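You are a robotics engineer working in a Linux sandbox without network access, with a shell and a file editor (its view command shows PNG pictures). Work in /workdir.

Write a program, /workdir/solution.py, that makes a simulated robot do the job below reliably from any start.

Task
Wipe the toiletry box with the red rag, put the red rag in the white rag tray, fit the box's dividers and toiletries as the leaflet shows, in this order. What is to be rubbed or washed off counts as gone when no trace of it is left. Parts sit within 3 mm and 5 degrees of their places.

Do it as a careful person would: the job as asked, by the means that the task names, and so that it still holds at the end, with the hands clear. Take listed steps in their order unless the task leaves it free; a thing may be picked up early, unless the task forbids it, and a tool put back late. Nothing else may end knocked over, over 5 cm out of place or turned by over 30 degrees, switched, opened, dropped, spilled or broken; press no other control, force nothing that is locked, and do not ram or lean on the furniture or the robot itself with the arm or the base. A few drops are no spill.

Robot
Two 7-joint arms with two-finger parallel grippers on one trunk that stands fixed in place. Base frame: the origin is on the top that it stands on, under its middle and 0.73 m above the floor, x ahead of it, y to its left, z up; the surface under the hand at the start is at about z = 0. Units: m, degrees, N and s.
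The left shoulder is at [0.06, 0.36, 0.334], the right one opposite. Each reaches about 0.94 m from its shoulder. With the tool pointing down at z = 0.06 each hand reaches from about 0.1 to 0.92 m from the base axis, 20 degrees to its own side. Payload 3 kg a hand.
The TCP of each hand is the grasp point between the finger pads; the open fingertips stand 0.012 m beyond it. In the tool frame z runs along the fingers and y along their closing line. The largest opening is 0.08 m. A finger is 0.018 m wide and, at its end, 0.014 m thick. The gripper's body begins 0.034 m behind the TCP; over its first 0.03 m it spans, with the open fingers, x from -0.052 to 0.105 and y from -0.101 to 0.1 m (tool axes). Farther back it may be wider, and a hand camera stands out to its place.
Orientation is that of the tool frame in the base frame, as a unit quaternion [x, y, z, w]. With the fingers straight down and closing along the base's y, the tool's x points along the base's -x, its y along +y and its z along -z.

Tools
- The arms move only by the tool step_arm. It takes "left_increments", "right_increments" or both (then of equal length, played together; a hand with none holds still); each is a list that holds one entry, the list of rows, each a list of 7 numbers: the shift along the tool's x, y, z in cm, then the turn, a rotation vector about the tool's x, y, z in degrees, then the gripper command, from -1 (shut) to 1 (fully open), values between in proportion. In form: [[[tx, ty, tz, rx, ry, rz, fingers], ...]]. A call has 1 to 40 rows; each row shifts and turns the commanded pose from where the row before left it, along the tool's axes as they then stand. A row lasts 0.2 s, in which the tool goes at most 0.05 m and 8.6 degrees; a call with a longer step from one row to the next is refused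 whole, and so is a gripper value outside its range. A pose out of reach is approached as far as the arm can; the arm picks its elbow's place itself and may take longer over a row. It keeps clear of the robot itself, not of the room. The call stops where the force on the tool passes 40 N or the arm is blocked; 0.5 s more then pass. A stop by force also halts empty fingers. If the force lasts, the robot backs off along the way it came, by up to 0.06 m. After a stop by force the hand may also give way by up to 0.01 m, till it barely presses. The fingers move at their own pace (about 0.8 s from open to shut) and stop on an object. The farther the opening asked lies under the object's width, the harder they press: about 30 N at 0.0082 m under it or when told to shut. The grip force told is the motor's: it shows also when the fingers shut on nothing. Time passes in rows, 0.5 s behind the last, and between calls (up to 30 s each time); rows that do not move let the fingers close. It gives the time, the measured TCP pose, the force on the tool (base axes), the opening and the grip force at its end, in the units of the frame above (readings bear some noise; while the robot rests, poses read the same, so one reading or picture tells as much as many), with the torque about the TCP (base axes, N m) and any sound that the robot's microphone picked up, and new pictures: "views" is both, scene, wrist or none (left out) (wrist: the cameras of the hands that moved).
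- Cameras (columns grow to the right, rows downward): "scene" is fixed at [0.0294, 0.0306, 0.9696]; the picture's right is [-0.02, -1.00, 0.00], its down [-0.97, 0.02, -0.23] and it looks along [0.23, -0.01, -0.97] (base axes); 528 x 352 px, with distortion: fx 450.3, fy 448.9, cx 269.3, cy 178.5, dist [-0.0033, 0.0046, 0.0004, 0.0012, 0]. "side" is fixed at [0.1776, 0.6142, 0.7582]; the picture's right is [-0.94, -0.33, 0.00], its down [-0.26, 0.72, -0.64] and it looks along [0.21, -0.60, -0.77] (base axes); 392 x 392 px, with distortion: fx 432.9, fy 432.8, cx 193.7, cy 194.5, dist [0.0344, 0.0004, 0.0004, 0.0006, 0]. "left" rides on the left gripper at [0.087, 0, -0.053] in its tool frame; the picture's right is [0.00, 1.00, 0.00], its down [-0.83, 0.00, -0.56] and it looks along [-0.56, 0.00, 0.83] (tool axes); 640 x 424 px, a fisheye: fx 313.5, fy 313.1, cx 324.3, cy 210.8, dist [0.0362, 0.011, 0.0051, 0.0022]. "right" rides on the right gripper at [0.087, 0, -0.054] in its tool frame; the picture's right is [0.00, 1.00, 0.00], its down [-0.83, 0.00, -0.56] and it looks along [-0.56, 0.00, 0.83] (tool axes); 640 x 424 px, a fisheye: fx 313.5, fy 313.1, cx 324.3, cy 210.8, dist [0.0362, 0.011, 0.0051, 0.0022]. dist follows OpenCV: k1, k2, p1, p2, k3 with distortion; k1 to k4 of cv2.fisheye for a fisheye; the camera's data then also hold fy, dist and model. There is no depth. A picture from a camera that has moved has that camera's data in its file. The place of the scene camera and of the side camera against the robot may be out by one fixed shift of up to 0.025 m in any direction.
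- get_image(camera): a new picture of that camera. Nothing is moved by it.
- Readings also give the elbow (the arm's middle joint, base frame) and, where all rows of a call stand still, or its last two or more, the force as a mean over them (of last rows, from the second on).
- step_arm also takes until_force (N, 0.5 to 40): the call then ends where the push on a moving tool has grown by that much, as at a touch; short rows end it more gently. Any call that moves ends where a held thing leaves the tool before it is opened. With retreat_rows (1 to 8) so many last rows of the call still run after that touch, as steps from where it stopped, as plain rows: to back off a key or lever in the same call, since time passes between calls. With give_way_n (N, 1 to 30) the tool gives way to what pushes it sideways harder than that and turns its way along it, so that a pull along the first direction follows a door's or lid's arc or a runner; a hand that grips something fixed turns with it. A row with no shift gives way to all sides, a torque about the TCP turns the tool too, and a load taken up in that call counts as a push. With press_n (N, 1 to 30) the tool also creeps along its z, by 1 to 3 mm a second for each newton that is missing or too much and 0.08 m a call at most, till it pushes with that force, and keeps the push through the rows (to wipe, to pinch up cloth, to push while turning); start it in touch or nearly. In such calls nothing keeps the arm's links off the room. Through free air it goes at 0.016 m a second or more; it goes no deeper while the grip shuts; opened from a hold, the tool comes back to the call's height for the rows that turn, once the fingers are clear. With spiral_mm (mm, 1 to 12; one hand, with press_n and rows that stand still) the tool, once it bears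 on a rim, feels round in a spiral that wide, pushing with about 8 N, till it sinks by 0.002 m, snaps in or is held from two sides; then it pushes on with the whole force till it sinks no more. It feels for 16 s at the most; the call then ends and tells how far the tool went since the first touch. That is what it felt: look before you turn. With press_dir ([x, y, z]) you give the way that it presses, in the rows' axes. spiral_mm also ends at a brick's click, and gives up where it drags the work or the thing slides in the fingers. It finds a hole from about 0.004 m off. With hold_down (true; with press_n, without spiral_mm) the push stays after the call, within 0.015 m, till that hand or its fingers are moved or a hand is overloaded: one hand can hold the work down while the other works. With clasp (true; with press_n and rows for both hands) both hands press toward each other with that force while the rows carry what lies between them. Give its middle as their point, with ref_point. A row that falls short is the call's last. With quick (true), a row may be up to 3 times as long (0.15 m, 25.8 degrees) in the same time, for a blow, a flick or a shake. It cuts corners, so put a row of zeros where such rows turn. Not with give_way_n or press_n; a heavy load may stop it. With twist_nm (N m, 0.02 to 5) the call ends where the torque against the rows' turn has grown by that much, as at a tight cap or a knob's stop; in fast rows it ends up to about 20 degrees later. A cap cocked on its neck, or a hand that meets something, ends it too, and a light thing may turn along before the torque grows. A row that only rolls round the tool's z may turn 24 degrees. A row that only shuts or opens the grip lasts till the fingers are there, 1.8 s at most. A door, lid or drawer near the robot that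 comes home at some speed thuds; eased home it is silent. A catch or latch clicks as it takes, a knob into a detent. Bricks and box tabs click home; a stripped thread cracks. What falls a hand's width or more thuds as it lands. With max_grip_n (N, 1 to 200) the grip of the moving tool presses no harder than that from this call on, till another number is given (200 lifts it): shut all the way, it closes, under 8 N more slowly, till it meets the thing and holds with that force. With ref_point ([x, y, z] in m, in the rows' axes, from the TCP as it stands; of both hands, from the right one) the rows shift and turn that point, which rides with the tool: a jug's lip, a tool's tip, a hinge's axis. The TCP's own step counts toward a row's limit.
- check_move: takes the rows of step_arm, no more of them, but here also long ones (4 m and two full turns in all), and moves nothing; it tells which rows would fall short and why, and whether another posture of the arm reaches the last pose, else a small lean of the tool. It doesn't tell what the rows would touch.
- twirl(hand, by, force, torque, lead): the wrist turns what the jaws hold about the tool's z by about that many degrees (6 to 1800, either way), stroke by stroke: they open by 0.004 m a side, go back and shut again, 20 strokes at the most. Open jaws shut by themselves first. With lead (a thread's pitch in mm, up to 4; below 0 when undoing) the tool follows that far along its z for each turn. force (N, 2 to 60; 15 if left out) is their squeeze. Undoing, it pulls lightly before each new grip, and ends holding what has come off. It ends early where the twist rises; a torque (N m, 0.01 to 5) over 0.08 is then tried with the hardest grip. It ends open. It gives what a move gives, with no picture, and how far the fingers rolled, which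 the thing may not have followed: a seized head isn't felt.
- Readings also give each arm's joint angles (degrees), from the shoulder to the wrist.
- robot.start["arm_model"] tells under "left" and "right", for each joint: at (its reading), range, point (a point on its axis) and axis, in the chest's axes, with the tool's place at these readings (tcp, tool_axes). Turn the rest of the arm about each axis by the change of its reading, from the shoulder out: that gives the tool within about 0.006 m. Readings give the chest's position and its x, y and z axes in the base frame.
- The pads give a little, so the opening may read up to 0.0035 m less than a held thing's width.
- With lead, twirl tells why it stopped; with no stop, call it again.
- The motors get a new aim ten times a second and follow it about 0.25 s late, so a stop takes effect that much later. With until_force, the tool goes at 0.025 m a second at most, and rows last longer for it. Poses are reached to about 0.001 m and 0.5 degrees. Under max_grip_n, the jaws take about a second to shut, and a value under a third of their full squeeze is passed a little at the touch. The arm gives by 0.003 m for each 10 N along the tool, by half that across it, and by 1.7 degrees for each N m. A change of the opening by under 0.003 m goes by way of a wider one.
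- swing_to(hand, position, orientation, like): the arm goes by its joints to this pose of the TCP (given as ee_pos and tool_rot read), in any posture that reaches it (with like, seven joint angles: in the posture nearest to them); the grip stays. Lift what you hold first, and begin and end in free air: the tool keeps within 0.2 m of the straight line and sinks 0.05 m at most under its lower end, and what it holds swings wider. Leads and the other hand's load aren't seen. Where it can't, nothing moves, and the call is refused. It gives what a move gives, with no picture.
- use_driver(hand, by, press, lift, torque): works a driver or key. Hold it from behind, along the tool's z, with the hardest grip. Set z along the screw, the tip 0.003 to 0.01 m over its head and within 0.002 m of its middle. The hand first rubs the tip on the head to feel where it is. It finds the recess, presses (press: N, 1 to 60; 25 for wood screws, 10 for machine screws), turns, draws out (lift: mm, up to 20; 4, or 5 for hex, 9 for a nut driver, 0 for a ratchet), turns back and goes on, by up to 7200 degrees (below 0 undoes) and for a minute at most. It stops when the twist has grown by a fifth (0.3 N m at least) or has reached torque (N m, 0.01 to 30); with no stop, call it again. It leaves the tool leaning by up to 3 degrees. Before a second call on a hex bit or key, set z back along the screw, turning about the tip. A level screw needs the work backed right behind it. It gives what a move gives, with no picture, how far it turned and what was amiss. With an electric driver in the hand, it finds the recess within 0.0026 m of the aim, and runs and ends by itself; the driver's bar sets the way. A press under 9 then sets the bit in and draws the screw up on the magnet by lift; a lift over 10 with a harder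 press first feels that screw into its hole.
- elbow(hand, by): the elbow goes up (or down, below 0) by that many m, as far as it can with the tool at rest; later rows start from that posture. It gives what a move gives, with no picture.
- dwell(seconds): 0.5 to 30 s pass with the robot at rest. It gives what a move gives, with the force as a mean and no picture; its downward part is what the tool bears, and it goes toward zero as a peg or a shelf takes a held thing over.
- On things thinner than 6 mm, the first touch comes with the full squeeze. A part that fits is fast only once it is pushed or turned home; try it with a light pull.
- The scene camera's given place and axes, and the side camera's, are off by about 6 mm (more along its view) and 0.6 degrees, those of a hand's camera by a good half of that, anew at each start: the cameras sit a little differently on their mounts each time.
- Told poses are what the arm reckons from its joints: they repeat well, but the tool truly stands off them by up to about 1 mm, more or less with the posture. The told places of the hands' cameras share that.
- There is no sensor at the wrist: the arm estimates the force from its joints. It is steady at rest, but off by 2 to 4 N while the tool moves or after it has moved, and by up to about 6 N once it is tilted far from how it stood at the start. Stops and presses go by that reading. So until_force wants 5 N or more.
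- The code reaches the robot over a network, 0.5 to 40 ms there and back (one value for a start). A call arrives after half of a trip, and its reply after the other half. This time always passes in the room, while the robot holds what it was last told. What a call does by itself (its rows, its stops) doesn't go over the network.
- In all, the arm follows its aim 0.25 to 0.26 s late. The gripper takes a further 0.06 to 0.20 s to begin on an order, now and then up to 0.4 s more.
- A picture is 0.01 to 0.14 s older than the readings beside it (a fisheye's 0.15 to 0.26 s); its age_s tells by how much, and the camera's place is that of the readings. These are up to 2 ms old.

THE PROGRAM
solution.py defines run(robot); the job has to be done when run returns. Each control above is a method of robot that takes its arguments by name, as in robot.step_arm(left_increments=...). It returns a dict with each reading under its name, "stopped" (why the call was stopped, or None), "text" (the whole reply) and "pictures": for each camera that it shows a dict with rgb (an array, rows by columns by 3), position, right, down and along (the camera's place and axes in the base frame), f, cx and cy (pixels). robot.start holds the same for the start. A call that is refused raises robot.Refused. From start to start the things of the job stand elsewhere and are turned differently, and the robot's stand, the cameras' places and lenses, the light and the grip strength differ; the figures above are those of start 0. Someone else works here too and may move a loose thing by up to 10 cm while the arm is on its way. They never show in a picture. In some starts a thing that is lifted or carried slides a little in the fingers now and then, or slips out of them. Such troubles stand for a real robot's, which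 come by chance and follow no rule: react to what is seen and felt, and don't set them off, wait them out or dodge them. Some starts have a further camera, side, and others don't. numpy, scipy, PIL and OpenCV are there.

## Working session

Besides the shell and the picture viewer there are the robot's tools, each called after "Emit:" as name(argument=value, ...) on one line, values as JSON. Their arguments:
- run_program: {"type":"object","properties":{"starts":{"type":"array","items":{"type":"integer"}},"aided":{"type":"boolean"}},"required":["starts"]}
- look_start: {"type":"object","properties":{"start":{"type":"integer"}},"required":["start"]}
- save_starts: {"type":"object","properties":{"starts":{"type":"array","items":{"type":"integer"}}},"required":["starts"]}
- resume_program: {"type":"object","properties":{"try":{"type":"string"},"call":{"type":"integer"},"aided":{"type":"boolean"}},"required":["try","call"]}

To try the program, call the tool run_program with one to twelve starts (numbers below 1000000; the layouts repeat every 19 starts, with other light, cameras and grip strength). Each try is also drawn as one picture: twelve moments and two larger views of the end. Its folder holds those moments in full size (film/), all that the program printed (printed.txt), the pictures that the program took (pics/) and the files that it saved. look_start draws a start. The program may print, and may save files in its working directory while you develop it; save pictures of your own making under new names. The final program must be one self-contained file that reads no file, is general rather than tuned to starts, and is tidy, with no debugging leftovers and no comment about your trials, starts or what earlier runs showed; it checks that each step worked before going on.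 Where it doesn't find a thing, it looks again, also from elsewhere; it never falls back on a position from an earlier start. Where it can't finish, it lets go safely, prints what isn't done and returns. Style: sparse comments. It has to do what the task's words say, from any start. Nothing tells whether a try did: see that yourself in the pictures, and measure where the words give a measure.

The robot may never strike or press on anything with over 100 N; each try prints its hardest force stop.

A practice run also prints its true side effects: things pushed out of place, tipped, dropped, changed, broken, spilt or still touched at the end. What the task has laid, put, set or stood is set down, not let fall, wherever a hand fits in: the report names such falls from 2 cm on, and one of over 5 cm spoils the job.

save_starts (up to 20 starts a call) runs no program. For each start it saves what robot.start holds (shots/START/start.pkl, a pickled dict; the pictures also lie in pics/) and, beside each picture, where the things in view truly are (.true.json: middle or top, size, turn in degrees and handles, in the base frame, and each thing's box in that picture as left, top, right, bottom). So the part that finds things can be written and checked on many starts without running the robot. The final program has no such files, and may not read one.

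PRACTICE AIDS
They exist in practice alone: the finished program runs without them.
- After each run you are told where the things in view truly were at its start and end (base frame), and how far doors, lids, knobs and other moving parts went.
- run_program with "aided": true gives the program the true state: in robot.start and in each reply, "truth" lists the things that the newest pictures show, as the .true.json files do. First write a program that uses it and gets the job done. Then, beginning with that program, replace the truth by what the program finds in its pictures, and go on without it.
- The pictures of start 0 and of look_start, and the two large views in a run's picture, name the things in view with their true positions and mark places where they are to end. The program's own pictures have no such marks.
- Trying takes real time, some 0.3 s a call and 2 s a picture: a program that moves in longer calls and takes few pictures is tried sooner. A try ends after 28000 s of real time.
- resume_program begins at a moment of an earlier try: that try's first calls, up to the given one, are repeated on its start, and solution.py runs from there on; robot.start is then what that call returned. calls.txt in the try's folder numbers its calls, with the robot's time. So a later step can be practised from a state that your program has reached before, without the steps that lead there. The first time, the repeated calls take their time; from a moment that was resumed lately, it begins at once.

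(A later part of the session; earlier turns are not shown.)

```bash
cd /workdir; tail -n +76 v/layouts.txt | grep -v "0.18, 0.14" | cut -c1-110
```

```text
   lotion bottle (0.474, -0.203, 0.055) [0.038, 0.038, 0.11] 100.0  
   balm pot (0.263, -0.19, 0.034) [0.046, 0.046, 0.068] -92.0  
   toiletry leaflet (0.629, 0.13, 0.133) [0.42, 0.193, 0.265] -90.0  
   divider holder (0.357, -0.091, 0.01) [0.1, 0.124, 0.02] -1.0  
   others {'tall side', 'ring peg'}
== 6 [0.5151, 0.431, 0.3193] [0.5533, -0.0853, 0.2666] [0.0, -0.0001, 0.3339] [-0.106   0.1404  1.0212]
   red rag (0.306, 0.364, 0.014) None None 0.033 0.47
   toiletry box (0.224, 0.108, 0.04) [0.23, 0.15, 0.08] 174.0  
   white rag tray (0.468, 0.399, 0.004) [0.168, 0.128] -109.0  
   short divider (0.288, -0.021, 0.03) [0.131, 0.006, 0.044] -4.0  
   short divider (0.285, -0.061, 0.03) [0.131, 0.006, 0.044] -4.0  
   long divider (0.282, -0.101, 0.03) [0.211, 0.006, 0.044] -4.0  
   toner bottle (0.181, -0.29, 0.069) [0.035, 0.035, 0.138] 129.0  
   lotion bottle (0.41, 0.125, 0.055) [0.038, 0.038, 0.11] 65.0  
   balm pot (0.233, -0.183, 0.034) [0.046, 0.046, 0.068] 54.0  
   toiletry leaflet (0.57, 0.036, 0.133) [0.42, 0.193, 0.265] -95.0  
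   divider holder (0.285, -0.061, 0.01) [0.1, 0.124, 0.02] -4.0  
   others {'tall side', 'ring peg'}
== 7 [0.5055, 0.1483, 0.3641] [0.5036, -0.2029, 0.3193] [-0.0001, 0.0001, 0.3338] [-0.0174  0.0292  0.9854]
   red rag (0.305, 0.262, 0.016) None None 0.033 0.43
   toiletry box (0.239, 0.001, 0.04) [0.23, 0.15, 0.08] -179.0  
   white rag tray (0.442, 0.251, 0.004) [0.168, 0.128] -91.0  
   short divider (0.249, -0.13, 0.03) [0.131, 0.006, 0.044] 5.0  
   short divider (0.252, -0.169, 0.03) [0.131, 0.006, 0.044] 5.0  
   long divider (0.255, -0.209, 0.03) [0.211, 0.006, 0.044] 5.0  
   toner bottle (0.272, -0.288, 0.069) [0.035, 0.035, 0.138] 159.0  
   lotion bottle (0.418, -0.214, 0.055) [0.038, 0.038, 0.11] 14.0  
   balm pot (0.437, -0.104, 0.034) [0.046, 0.046, 0.068] 68.0  
   toiletry leaflet (0.629, 0.03, 0.133) [0.42, 0.193, 0.265] -90.0  
   others {'tall side', 'ring peg'}
== 8 [0.4825, 0.2057, 0.3123] [0.5212, -0.2245, 0.2634] [0.0, 0.0001, 0.3339] [ 0.0755 -0.1765  0.9815]
   red rag (0.305, 0.262, 0.017) None None 0.033 0.43
   toiletry box (0.308, -0.008, 0.04) [0.23, 0.15, 0.08] 180.0  
   white rag tray (0.435, 0.265, 0.004) [0.168, 0.128] -90.0  
   short divider (0.346, -0.138, 0.03) [0.131, 0.006, 0.044] 10.0  
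   short divider (0.352, -0.177, 0.03) [0.131, 0.006, 0.044] 10.0  
   long divider (0.359, -0.217, 0.03) [0.211, 0.006, 0.044] 10.0  
   toner bottle (0.153, -0.164, 0.069) [0.035, 0.035, 0.138] 39.0  
   lotion bottle (0.162, -0.245, 0.055) [0.038, 0.038, 0.11] -120.0  
   balm pot (0.272, -0.311, 0.034) [0.046, 0.046, 0.068] -77.0  
   toiletry leaflet (0.626, 0.003, 0.133) [0.42, 0.193, 0.265] -89.0  
   divider holder (0.352, -0.177, 0.01) [0.1, 0.124, 0.02] 10.0  
   others {'tall side', 'ring peg'}
== 9 [0.5254, 0.4014, 0.2884] [0.5834, -0.0348, 0.3333] [-0.0002, 0.0001, 0.334] [0.1046 0.055  0.9945]
   red rag (0.305, 0.362, 0.017) None None 0.033 0.43
   toiletry box (0.28, 0.119, 0.04) [0.23, 0.15, 0.08] -90.0  
   white rag tray (0.435, 0.365, 0.004) [0.168, 0.128] -90.0  
   short divider (0.224, -0.056, 0.03) [0.131, 0.006, 0.044] -26.0  
   short divider (0.206, -0.092, 0.03) [0.131, 0.006, 0.044] -26.0  
   long divider (0.189, -0.128, 0.03) [0.211, 0.006, 0.044] -26.0  
   toner bottle (0.362, -0.208, 0.069) [0.035, 0.035, 0.138] 10.0  
   lotion bottle (0.524, -0.155, 0.055) [0.038, 0.038, 0.11] -6.0  
   balm pot (0.373, -0.097, 0.034) [0.046, 0.046, 0.068] -45.0  
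   toiletry leaflet (0.624, 0.123, 0.133) [0.42, 0.193, 0.265] -88.0  
   others {'ring peg'}
== 10 [0.4326, 0.5147, 0.2878] [0.6542, 0.015, 0.278] [0.0001, 0.0001, 0.334] [-0.0084 -0.007   1.2998]
   red rag (0.305, 0.362, 0.017) None None 0.033 0.43
   toiletry box (0.255, 0.161, 0.04) [0.23, 0.15, 0.08] 12.0  
   white rag tray (0.435, 0.365, 0.004) [0.168, 0.128] -90.0  
   short divider (0.29, -0.016, 0.03) [0.131, 0.006, 0.044] 1.0  
   short divider (0.291, -0.056, 0.03) [0.131, 0.006, 0.044] 1.0  
   long divider (0.292, -0.096, 0.03) [0.211, 0.006, 0.044] 1.0  
   toner bottle (0.418, -0.198, 0.069) [0.035, 0.035, 0.138] 139.0  
   lotion bottle (0.38, 0.027, 0.055) [0.038, 0.038, 0.11] -83.0  
   balm pot (0.156, -0.159, 0.034) [0.046, 0.046, 0.068] 148.0  
   toiletry leaflet (0.628, 0.09, 0.133) [0.42, 0.193, 0.265] -90.0  
   others {'address label', 'ring peg', 'label feeder'}
== 11 [0.6199, 0.3126, 0.3393] [0.5284, -0.2175, 0.3226] [-0.0001, -0.0, 0.334] [0.3154 0.1316 1.0493]
   red rag (0.305, 0.262, 0.017) None None 0.033 0.43
   toiletry box (0.319, 0.033, 0.04) [0.23, 0.15, 0.08] -82.0  
   white rag tray (0.435, 0.265, 0.004) [0.168, 0.128] -90.0  
   short divider (0.291, -0.147, 0.03) [0.131, 0.006, 0.044] -9.0  
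   short divider (0.284, -0.187, 0.03) [0.131, 0.006, 0.044] -9.0  
   long divider (0.278, -0.226, 0.03) [0.211, 0.006, 0.044] -9.0  
   toner bottle (0.357, -0.314, 0.069) [0.035, 0.035, 0.138] -44.0  
   lotion bottle (0.11, -0.234, 0.055) [0.038, 0.038, 0.11] -32.0  
   balm pot (0.447, -0.221, 0.034) [0.046, 0.046, 0.068] 109.0  
   toiletry leaflet (0.624, 0.009, 0.133) [0.42, 0.193, 0.265] -90.0  
   others {'tall side', 'ring peg'}
== 12 [0.5838, 0.1754, 0.3479] [0.5888, -0.2323, 0.342] [-0.0, 0.0002, 0.3338] [-9.8600e-02  1.0000e-04  1.319
   red rag (0.305, 0.262, 0.016) None None 0.033 0.42
   toiletry box (0.268, 0.004, 0.04) [0.23, 0.15, 0.08] -14.0  
   white rag tray (0.442, 0.291, 0.004) [0.168, 0.128] -94.0  
   short divider (0.238, -0.137, 0.03) [0.131, 0.006, 0.044] 3.0  
   short divider (0.241, -0.177, 0.03) [0.131, 0.006, 0.044] 3.0  
   long divider (0.243, -0.217, 0.03) [0.211, 0.006, 0.044] 3.0  
   toner bottle (0.458, -0.17, 0.069) [0.035, 0.035, 0.138] -83.0  
   lotion bottle (0.452, -0.242, 0.055) [0.038, 0.038, 0.11] -95.0  
   balm pot (0.192, -0.289, 0.034) [0.046, 0.046, 0.068] -60.0  
   toiletry leaflet (0.623, -0.035, 0.133) [0.42, 0.193, 0.265] -91.0  
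   others {'tall side', 'ring peg', 'cubby leaflet'}
== 13 [0.5291, 0.327, 0.3129] [0.5018, -0.2004, 0.356] [-0.0, 0.0002, 0.334] [0.0669 0.1477 1.0718]
   red rag (0.305, 0.262, 0.017) None None 0.033 0.43
   toiletry box (0.214, 0.042, 0.04) [0.23, 0.15, 0.08] -138.0  
   white rag tray (0.435, 0.265, 0.004) [0.168, 0.128] -90.0  
   short divider (0.297, -0.142, 0.03) [0.131, 0.006, 0.044] 0.0  
   short divider (0.297, -0.182, 0.03) [0.131, 0.006, 0.044] 0.0  
   long divider (0.296, -0.222, 0.03) [0.211, 0.006, 0.044] 0.0  
   toner bottle (0.485, -0.057, 0.069) [0.035, 0.035, 0.138] -109.0  
   lotion bottle (0.504, -0.311, 0.055) [0.038, 0.038, 0.11] -163.0  
   balm pot (0.408, -0.281, 0.034) [0.046, 0.046, 0.068] -10.0  
   toiletry leaflet (0.627, 0.049, 0.133) [0.42, 0.193, 0.265] -89.0  
   divider holder (0.297, -0.182, 0.01) [0.1, 0.124, 0.02] 0.0  
   others {'light switch rocker', 'ring peg', 'tall side'}
== 14 [0.5517, 0.0954, 0.2606] [0.4837, -0.3973, 0.327] [-0.0, -0.0002, 0.334] [-0.0658  0.0703  0.9719]
   red rag (0.255, 0.162, 0.017) None None 0.033 0.43
   toiletry box (0.198, -0.045, 0.04) [0.23, 0.15, 0.08] -83.0  
   white rag tray (0.385, 0.165, 0.004) [0.168, 0.128] -90.0  
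   short divider (0.258, -0.24, 0.03) [0.131, 0.006, 0.044] 28.0  
   short divider (0.277, -0.275, 0.03) [0.131, 0.006, 0.044] 28.0  
   long divider (0.296, -0.31, 0.03) [0.211, 0.006, 0.044] 28.0  
   toner bottle (0.351, -0.123, 0.069) [0.035, 0.035, 0.138] 145.0  
   lotion bottle (0.132, -0.22, 0.055) [0.038, 0.038, 0.11] 76.0  
   balm pot (0.441, -0.35, 0.034) [0.046, 0.046, 0.068] -8.0  
   toiletry leaflet (0.571, -0.048, 0.133) [0.42, 0.193, 0.265] -91.0  
   others {'light switch rocker', 'ring peg', 'tall side'}
== 15 [0.5854, 0.24, 0.3305] [0.5854, -0.2081, 0.2621] [-0.0003, -0.0001, 0.3342] [ 0.0801 -0.0273  0.9998]
   red rag (0.305, 0.262, 0.016) None None 0.033 0.43
   toiletry box (0.27, 0.03, 0.04) [0.23, 0.15, 0.08] -92.0  
   white rag tray (0.446, 0.243, 0.004) [0.168, 0.128] -91.0  
   short divider (0.278, -0.149, 0.03) [0.131, 0.006, 0.044] 4.0  
   short divider (0.281, -0.189, 0.03) [0.131, 0.006, 0.044] 4.0  
   long divider (0.284, -0.228, 0.03) [0.211, 0.006, 0.044] 4.0  
   toner bottle (0.424, -0.172, 0.069) [0.035, 0.035, 0.138] 43.0  
   lotion bottle (0.497, -0.207, 0.055) [0.038, 0.038, 0.11] -178.0  
   balm pot (0.344, -0.302, 0.034) [0.046, 0.046, 0.068] -126.0  
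   toiletry leaflet (0.631, 0.079, 0.133) [0.42, 0.193, 0.265] -90.0  
   divider holder (0.281, -0.189, 0.01) [0.1, 0.124, 0.02] 4.0  
   others {'tall side', 'ring peg'}
== 16 [0.5551, 0.3082, 0.3371] [0.4902, -0.1946, 0.3001] [0.0002, 0.0001, 0.334] [-0.0324 -0.0635  1.0098]
   red rag (0.305, 0.262, 0.017) None None 0.033 0.43
   toiletry box (0.258, 0.046, 0.04) [0.23, 0.15, 0.08] -96.0  
   white rag tray (0.435, 0.265, 0.004) [0.168, 0.128] -90.0  
   short divider (0.35, -0.14, 0.03) [0.131, 0.006, 0.044] -24.0  
   short divider (0.334, -0.177, 0.03) [0.131, 0.006, 0.044] -24.0  
   long divider (0.318, -0.213, 0.03) [0.211, 0.006, 0.044] -24.0  
   toner bottle (0.414, -0.041, 0.069) [0.035, 0.035, 0.138] -22.0  
   lotion bottle (0.463, -0.29, 0.055) [0.038, 0.038, 0.11] 54.0  
   balm pot (0.334, -0.314, 0.034) [0.046, 0.046, 0.068] -97.0  
   divider holder (0.334, -0.177, 0.01) [0.1, 0.124, 0.02] -24.0  
   toiletry leaflet (0.629, 0.03, 0.133) [0.42, 0.193, 0.265] -90.0  
   others {'tall side', 'ring peg'}
== 17 [0.5125, 0.4671, 0.3027] [0.5132, 0.0463, 0.3542] [0.0001, -0.0001, 0.334] [ 0.006  -0.128   1.0243]
   red rag (0.255, 0.362, 0.017) None None 0.033 0.43
   toiletry box (0.235, 0.121, 0.04) [0.23, 0.15, 0.08] -87.0  
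   white rag tray (0.385, 0.365, 0.004) [0.168, 0.128] -90.0  
   short divider (0.13, -0.038, 0.03) [0.131, 0.006, 0.044] -1.0  
   short divider (0.129, -0.078, 0.03) [0.131, 0.006, 0.044] -1.0  
   long divider (0.129, -0.118, 0.03) [0.211, 0.006, 0.044] -1.0  
   toner bottle (0.372, 0.101, 0.069) [0.035, 0.035, 0.138] -130.0  
   lotion bottle (0.287, -0.077, 0.055) [0.038, 0.038, 0.11] -106.0  
   balm pot (0.457, -0.174, 0.034) [0.046, 0.046, 0.068] 133.0  
   toiletry leaflet (0.573, 0.106, 0.133) [0.42, 0.193, 0.265] -88.0  
   others set()
== 18 [0.4745, 0.4752, 0.3054] [0.6316, -0.0695, 0.3056] [-0.0001, 0.0001, 0.334] [-0.037  -0.0515  1.2922]
   red rag (0.305, 0.361, 0.017) None None 0.033 0.42
   toiletry box (0.329, 0.133, 0.04) [0.23, 0.15, 0.08] -8.0  
   white rag tray (0.441, 0.355, 0.004) [0.168, 0.128] -88.0  
   short divider (0.263, -0.024, 0.03) [0.131, 0.006, 0.044] -11.0  
   short divider (0.255, -0.063, 0.03) [0.131, 0.006, 0.044] -11.0  
   long divider (0.248, -0.102, 0.03) [0.211, 0.006, 0.044] -11.0  
   toner bottle (0.413, -0.02, 0.069) [0.035, 0.035, 0.138] -114.0  
   lotion bottle (0.366, -0.19, 0.055) [0.038, 0.038, 0.11] 169.0  
   balm pot (0.165, -0.196, 0.034) [0.046, 0.046, 0.068] 119.0  
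   toiletry leaflet (0.629, 0.127, 0.133) [0.42, 0.193, 0.265] -91.0  
   others {'address label', 'ring peg'}
```

```bash
cd /workdir; python3 -c "
import pickle, numpy as np, cv2
ims=[]
for s in [0,1,3,4,5,9,11,15,16]:
    d=pickle.load(open(f'shots/{s}/start.pkl','rb'))
    im=d['pictures']['side']['rgb'][:,:,::-1].copy()
    im=cv2.resize(im,(520,520),interpolation=cv2.INTER_CUBIC)
    cv2.putText(im,str(s),(5,20),0,0.7,(0,255,255),2)
    ims.append(im)
cv2.imwrite('v/sides.png',np.vstack([np.hstack(ims[:3]),np.hstack(ims[3:6])]))
"
```

```text
(no output)
```

View /workdir/v/sides.png

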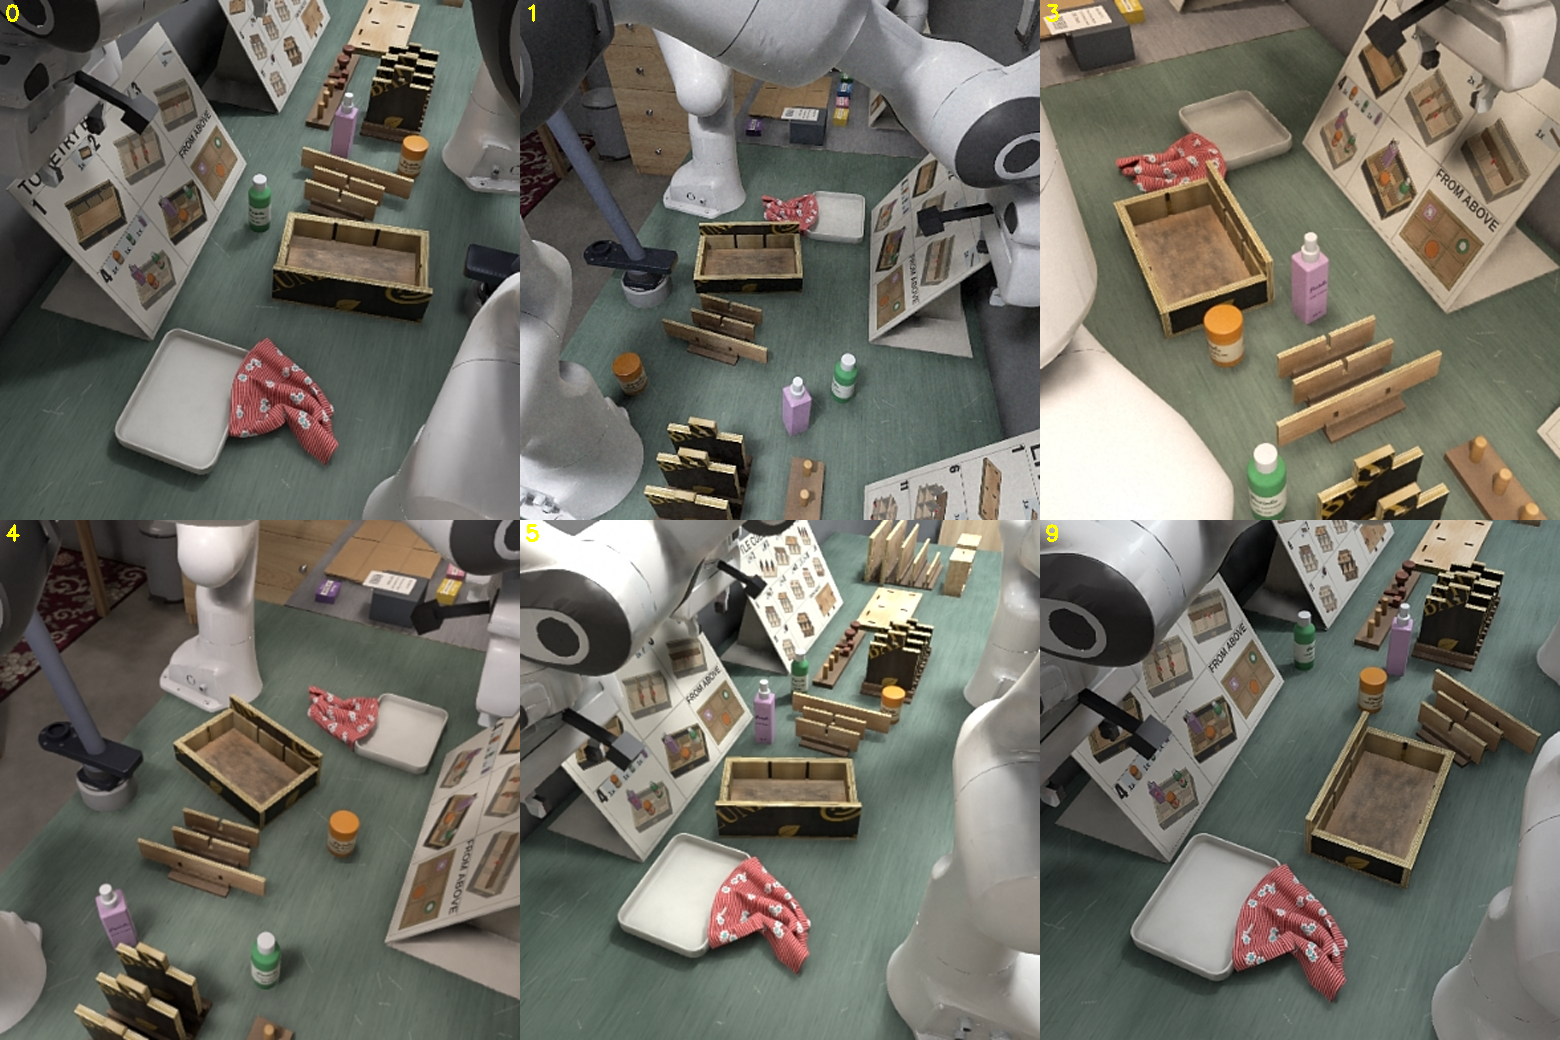

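```bash
cd /workdir; cat > explib.py <<'EOF'
import numpy as np, pickle, cv2
from scipy.spatial.transform import Rotation as Rot
def down(yaw=0, pitch=0, roll=0):
    # yaw 0: camera on the robot's side. pitch>0: camera looks more steeply down
    return Rot.from_euler('z',yaw,degrees=True).as_matrix()@Rot.from_euler('y',pitch,degrees=True).as_matrix()@Rot.from_euler('x',roll,degrees=True).as_matrix()@np.diag([-1.,1,-1])
CAM=np.array([0.087,0,-0.053])
class R:
    def __init__(s,robot):
        s.r=robot; s.last=robot.start; s.g={h:min(1,2*robot.start[h+'_gripper_width']/0.08-1) for h in('left','right')}; s.n=0; s.log=[]
    def pose(s,h):
        return np.array(s.last[h+'_ee_pos']),Rot.from_quat(s.last[h+'_tool_rot']).as_matrix()
    def rows(s,h,way,step=0.04,ang=8,g=None):
        p,Rm=s.pose(h); rows=[]
        g=s.g[h] if g is None else g
        for q,Q in way:
            q=np.array(q,float); rv=Rot.from_matrix(Rm.T@Q).as_rotvec()
            n=int(max(1,np.ceil(np.linalg.norm(q-p)/step),np.ceil(np.degrees(np.linalg.norm(rv))/ang)))
            d=(q-p)/n; dR=Rot.from_rotvec(rv/n).as_matrix()
            for i in range(n):
                rows.append([*(Rm.T@d*100),*np.degrees(rv/n),g]); Rm=Rm@dR
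            p=q
        s.g[h]=g
        return [[float(x) for x in r] for r in rows]
    def go(s,h,p,Q=None,step=0.04,ang=8,g=None,still=0,**kw):
        if Q is None: Q=s.pose(h)[1]
        return s.path(h,[(p,Q)],step,ang,g,still,**kw)
    def path(s,h,way,step=0.04,ang=8,g=None,still=0,**kw):
        rows=s.rows(h,way,step,ang,g); rows+=[[0,0,0,0,0,0,s.g[h]]]*still
        for i in range(0,len(rows),40):
            s.last=s.r.step_arm(**{h+'_increments':[rows[i:i+40]]},**kw)
            if s.last['stopped']: break
        p,Q=way[-1]; a,A=s.pose(h)
        print(h,'t',s.last['clock'],'to',np.round(p,4),'err mm',np.round((a-p)*1000,1),'deg %.2f'%np.degrees(Rot.from_matrix(A.T@Q).magnitude()),'F',s.last[h+'_force'],'w',s.last[h+'_gripper_width'],'J',s.last[h+'_joint angles'],s.last['stopped'] or '')
        return s.last
    def snap(s,cam,name):
        r=s.r.get_image(camera=cam); pic=r['pictures'][cam]
        d=dict(pic=pic,truth=r.get('truth'),read={k:v for k,v in s.last.items() if k not in('pictures','truth')})
        pickle.dump(d,open(name+'.pkl','wb')); cv2.imwrite(name+'.png',pic['rgb'][:,:,::-1]); return r
    def camto(s,h,c,Q,name=None):
        s.go(h,np.array(c)-Q@CAM,Q,still=2)
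        if name: s.snap(h,name)
EOF
cat > ex1_body.py <<'EOF'
def run(robot):
    r=R(robot)
    print(robot.start.get('truth'))
    print([x for x in dir(robot) if not x.startswith('_')])
    r.camto('left',[0.232,0.005,0.30],down(0,34),'e_box_top')
    print(r.last['text'])
    r.camto('left',[0.232,0.005,0.22],down(0,34),'e_box_top2')
    r.camto('left',[0.12,0.005,0.22],down(0,0),'e_box_obl0')
    r.camto('left',[0.22,0.13,0.22],down(-82,0),'e_box_obl1')
    r.camto('left',[0.30,0.02,0.28],down(0,-25),'e_leaf')
    r.camto('left',[0.38,-0.08,0.22],down(0,-20),'e_leaf2')
    r.camto('left',[0.38,0.08,0.22],down(0,-20),'e_leaf3')
    r.camto('left',[0.28,0.27,0.28],down(0,34),'e_rag')
    r.camto('right',[0.28,-0.17,0.28],down(0,34),'e_div_top')
    r.camto('right',[0.22,-0.12,0.24],down(98,0),'e_box_obl2')
    r.camto('right',[0.28,-0.33,0.28],down(83,0),'e_div_obl')
    r.snap('scene','e_scene')
EOF
cat explib.py ex1_body.py > solution.py
```

```text
(no output)
```

Emit:
run_program(starts=[0], aided=true)

```text
start 0: the program ran to its end; ended at 26 s after 23 calls; force stops 0; side effects: none; picture: runs/002_start0/film.png
truly, at the start (base frame, m): red rag middle [0.255, 0.262, 0.016], its own corners [[0.189, 0.319, 0.001], [0.195, 0.27, 0.001], [0.317, 0.179, 0.001], [0.317, 0.321, 0.003]], 42% lying open; toiletry box middle [0.232, 0.005, 0.04], turned 8.0 degrees; white rag tray top [0.39, 0.295, 0.004], turned -91.0 degrees; short divider middle [0.285, -0.129, 0.03], turned -7.0 degrees; short divider middle [0.281, -0.169, 0.03], turned -7.0 degrees; long divider middle [0.276, -0.209, 0.03], turned -7.0 degrees; toner bottle middle [0.319, -0.285, 0.069], turned 85.0 degrees; lotion bottle middle [0.407, -0.053, 0.055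], turned 87.0 degrees; balm pot middle [0.184, -0.281, 0.034], turned -88.0 degrees; toiletry leaflet middle [0.577, 0.017, 0.133], turned -90.0 degrees; ring peg middle [0.385, -0.37, 0.028], turned -90.0 degrees; ring peg middle [0.385, -0.41, 0.028], turned -90.0 degrees; tall side middle [0.24, -0.38, 0.081], turned 0.0 degrees; ring peg middle [0.385, -0.45, 0.028], turned -90.0 degrees; tall side middle [0.24, -0.42, 0.081], turned 0.0 degrees; divider holder middle [0.281, -0.169, 0.01], turned -7.0 degrees
truly, at the end (base frame, m): red rag middle [0.255, 0.262, 0.016], its own corners [[0.189, 0.319, 0.001], [0.195, 0.27, 0.001], [0.317, 0.179, 0.001], [0.317, 0.321, 0.003]], 42% lying open; toiletry box middle [0.232, 0.005, 0.04], turned 8.0 degrees; white rag tray top [0.39, 0.295, 0.004], turned -91.0 degrees; short divider middle [0.285, -0.129, 0.03], turned -7.0 degrees; short divider middle [0.281, -0.169, 0.03], turned -7.0 degrees; long divider middle [0.276, -0.209, 0.03], turned -7.0 degrees; toner bottle middle [0.319, -0.285, 0.069], turned 85.0 degrees; lotion bottle middle [0.407, -0.053, 0.055], turned 87.0 degrees; balm pot middle [0.184, -0.281, 0.034], turned -88.0 degrees; white rag tray middle [0.39, 0.295, 0.013], turned -91.0 degrees; tall side middle [0.24, -0.38, 0.081], turned 0.0 degrees; divider holder middle [0.281, -0.169, 0.01], turned -7.0 degrees; tall side middle [0.24, -0.42, 0.081], turned 0.0 degrees; ring peg middle [0.385, -0.37, 0.028], turned -90.0 degrees; upper divider middle [0.24, -0.46, 0.068], turned 0.0 degrees; ring peg middle [0.385, -0.41, 0.028], turned -90.0 degrees
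0, 'tilt': 0, 'foot_top_z': [0.0, 0.02]}]
['Refused', 'start']
left t 2.8 to [0.2745 0.005  0.2074] err mm [ 0.   0.4 -0.3] deg 0.18 F [-1.5, 1.0, -0.7] w 0.08 J [27.8, 1.3, 20.9, 136.5, 26.4, 68.6, 33.2] 
clock: 2.8
left_ee_pos: [0.2745, 0.0054, 0.2071]
left_tool_rot: [0.001, 0.956, 0.001, -0.293]
left_force: [-1.5, 1.0, -0.7]
left_mean force: [-1.56, 0.75, -0.4]
left_moment: [-0.12, -0.25, 0.3]
left_gripper_width: 0.08
left_finger_force: 0.0
left_joint angles: [27.8, 1.3, 20.9, 136.5, 26.4, 68.6, 33.2]
left_elbow: [0.1211, 0.295, 0.6481]
right_ee_pos: [0.4618, -0.2587, 0.3082]
right_tool_rot: [0.0, 1.0, 0.0, 0.001]
right_force: [0.6, -0.3, 0.4]
right_mean force: [0.42, -0.28, 0.27]
right_moment: [0.05, 0.03, 0.02]
right_gripper_width: 0.08
right_finger_force: 0.0
right_joint angles: [5.4, -21.8, 8.4, 145.1, 3.7, 56.5, 11.2]
right_elbow: [0.0169, -0.3519, 0.658]
left joints allow a turn about the tool's z of: [240.0, -80.0]
chest position: [-0.0002, 0.0001, 0.3338]
chest axes: [[1.0, 0.0, 0.0], [0.0, 1.0, 0.0], [0.0, 0.0, 1.0]]
left t 4.1 to [0.2745 0.005  0.1274] err mm [ 0.  -0.1 -0. ] deg 0.14 F [-1.7, 0.0, 0.4] w 0.08 J [28.6, 11.9, 21.1, 138.0, 25.5, 56.9, 30.9] 
left t 6.0 to [0.207 0.005 0.167] err mm [ 0.5 -0.1  0.2] deg 0.16 F [0.3, 0.6, 0.0] w 0.08 J [36.9, -11.7, 32.8, 158.5, 11.9, 31.7, 59.0] 
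left t 9.1 to [0.2321 0.0438 0.167 ] err mm [-0.5 -0.  -0.4] deg 0.36 F [-1.7, 1.0, 0.1] w 0.08 J [46.7, -14.5, 16.5, 163.1, 7.9, 30.9, -25.8] 
left t 12.3 to [0.4012 0.02   0.2687] err mm [ 0.6 -0.5 -0.3] deg 0.12 F [-1.0, 0.4, 0.4] w 0.08 J [7.3, -15.7, 40.8, 148.0, -17.6, 28.4, 62.9] 
left t 14.0 to [ 0.4799 -0.08    0.2   ] err mm [-0.3 -0.4 -0.2] deg 0.19 F [-1.4, 1.0, 1.2] w 0.08 J [8.1, 20.9, 41.6, 120.8, -48.4, 39.0, 83.5] 
left t 15.9 to [0.4799 0.08   0.2   ] err mm [ 0.   0.5 -0.2] deg 0.40 F [-1.3, -0.4, 1.7] w 0.08 J [-7.3, 0.4, 40.3, 145.1, -31.8, 20.6, 61.3] 
left t 18.3 to [0.3225 0.27   0.1874] err mm [ 0.4 -0.1  0.8] deg 0.24 F [-1.4, 0.6, 0.6] w 0.08 J [-6.1, -13.0, 20.6, 154.0, 12.1, 72.0, 5.5] 
right t 20.4 to [ 0.3225 -0.17    0.1874] err mm [ 0.2 -0.1  0.1] deg 0.17 F [0.5, 0.1, 1.2] w 0.08 J [13.5, -6.6, 14.4, 148.1, 17.5, 70.1, 16.9] 
right t 24.0 to [ 0.2079 -0.0338  0.187 ] err mm [ 0.  -0.2  1.1] deg 0.41 F [1.1, 0.4, 2.6] w 0.08 J [41.2, -19.9, 27.1, 162.2, 15.5, 36.8, -43.7] 
right t 26.2 to [ 0.2906 -0.2436  0.227 ] err mm [-0.4  0.5 -0.8] deg 0.41 F [-1.3, 0.8, 2.5] w 0.08 J [-12.1, -63.3, 47.9, 173.6, 46.0, 67.7, -90.2]
```

```bash
cd /workdir; ls runs/002_start0 runs/002_start0/*/; cat runs/002_start0/calls.txt | cut -c1-200 | head; cat > mont.py <<'EOF'
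import sys,cv2,numpy as np
# mont.py out cols scale files...
out,cols,sc=sys.argv[1],int(sys.argv[2]),float(sys.argv[3])
ims=[]
for f in sys.argv[4:]:
    im=cv2.imread(f); im=cv2.resize(im,None,fx=sc,fy=sc,interpolation=cv2.INTER_CUBIC if sc>1 else cv2.INTER_AREA)
    cv2.putText(im,f.split('/')[-1][:-4],(4,14),0,0.45,(0,255,255),1); ims.append(im)
H=max(i.shape[0] for i in ims);W=max(i.shape[1] for i in ims)
ims=[cv2.copyMakeBorder(i,0,H-i.shape[0],0,W-i.shape[1],0) for i in ims]
while len(ims)%cols: ims.append(ims[0]*0)
cv2.imwrite(out,np.vstack([np.hstack(ims[i:i+cols]) for i in range(0,len(ims),cols)]))
EOF
D=runs/002_start0; python3 mont.py v/m.png 2 1.4 $D/e_box_top.png $D/e_box_top2.png $D/e_box_obl0.png $D/e_box_obl1.png; python3 mont.py v/m2.png 2 1.4 $D/e_leaf.png $D/e_leaf2.png $D/e_leaf3.png $D/e_rag.png; python3 mont.py v/m3.png 2 1.4 $D/e_div_top.png $D/e_box_obl2.png $D/e_div_obl.png $D/e_scene.png
```

```text
runs/002_start0:
calls.txt
e_box_obl0.pkl
e_box_obl0.png
e_box_obl1.pkl
e_box_obl1.png
e_box_obl2.pkl
e_box_obl2.png
e_box_top.pkl
e_box_top.png
e_box_top2.pkl
e_box_top2.png
e_div_obl.pkl
e_div_obl.png
e_div_top.pkl
e_div_top.png
e_leaf.pkl
e_leaf.png
e_leaf2.pkl
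e_leaf2.png
e_leaf3.pkl
e_leaf3.png
e_rag.pkl
e_rag.png
e_scene.pkl
e_scene.png
film
film.png
pics
printed.txt
solution.py

runs/002_start0/film/:
00_0s.png
01_6s.png
02_6s.png
03_12s.png
04_12s.png
05_18s.png
06_18s.png
07_24s.png
08_24s.png
09_26s.png
10_26s.png
11_26s.png

runs/002_start0/pics/:
000_left.json
000_left.png
000_right.json
000_right.png
000_scene.json
000_scene.png
000_side.json
000_side.png
002_left.json
002_left.png
004_left.json
004_left.png
007_left.json
007_left.png
009_left.json
009_left.png
012_left.json
012_left.png
014_left.json
014_left.png
016_left.json
016_left.png
019_left.json
019_left.png
021_right.json
021_right.png
024_right.json
024_right.png
026_right.json
026_right.png
027_scene.json
027_scene.png
1 2.8 s step_arm
2 2.8 s get_image
3 4.1 s step_arm
4 4.1 s get_image
5 6.0 s step_arm
6 6.0 s get_image
7 9.1 s step_arm
8 9.1 s get_image
9 12.3 s step_arm
10 12.3 s get_image
```

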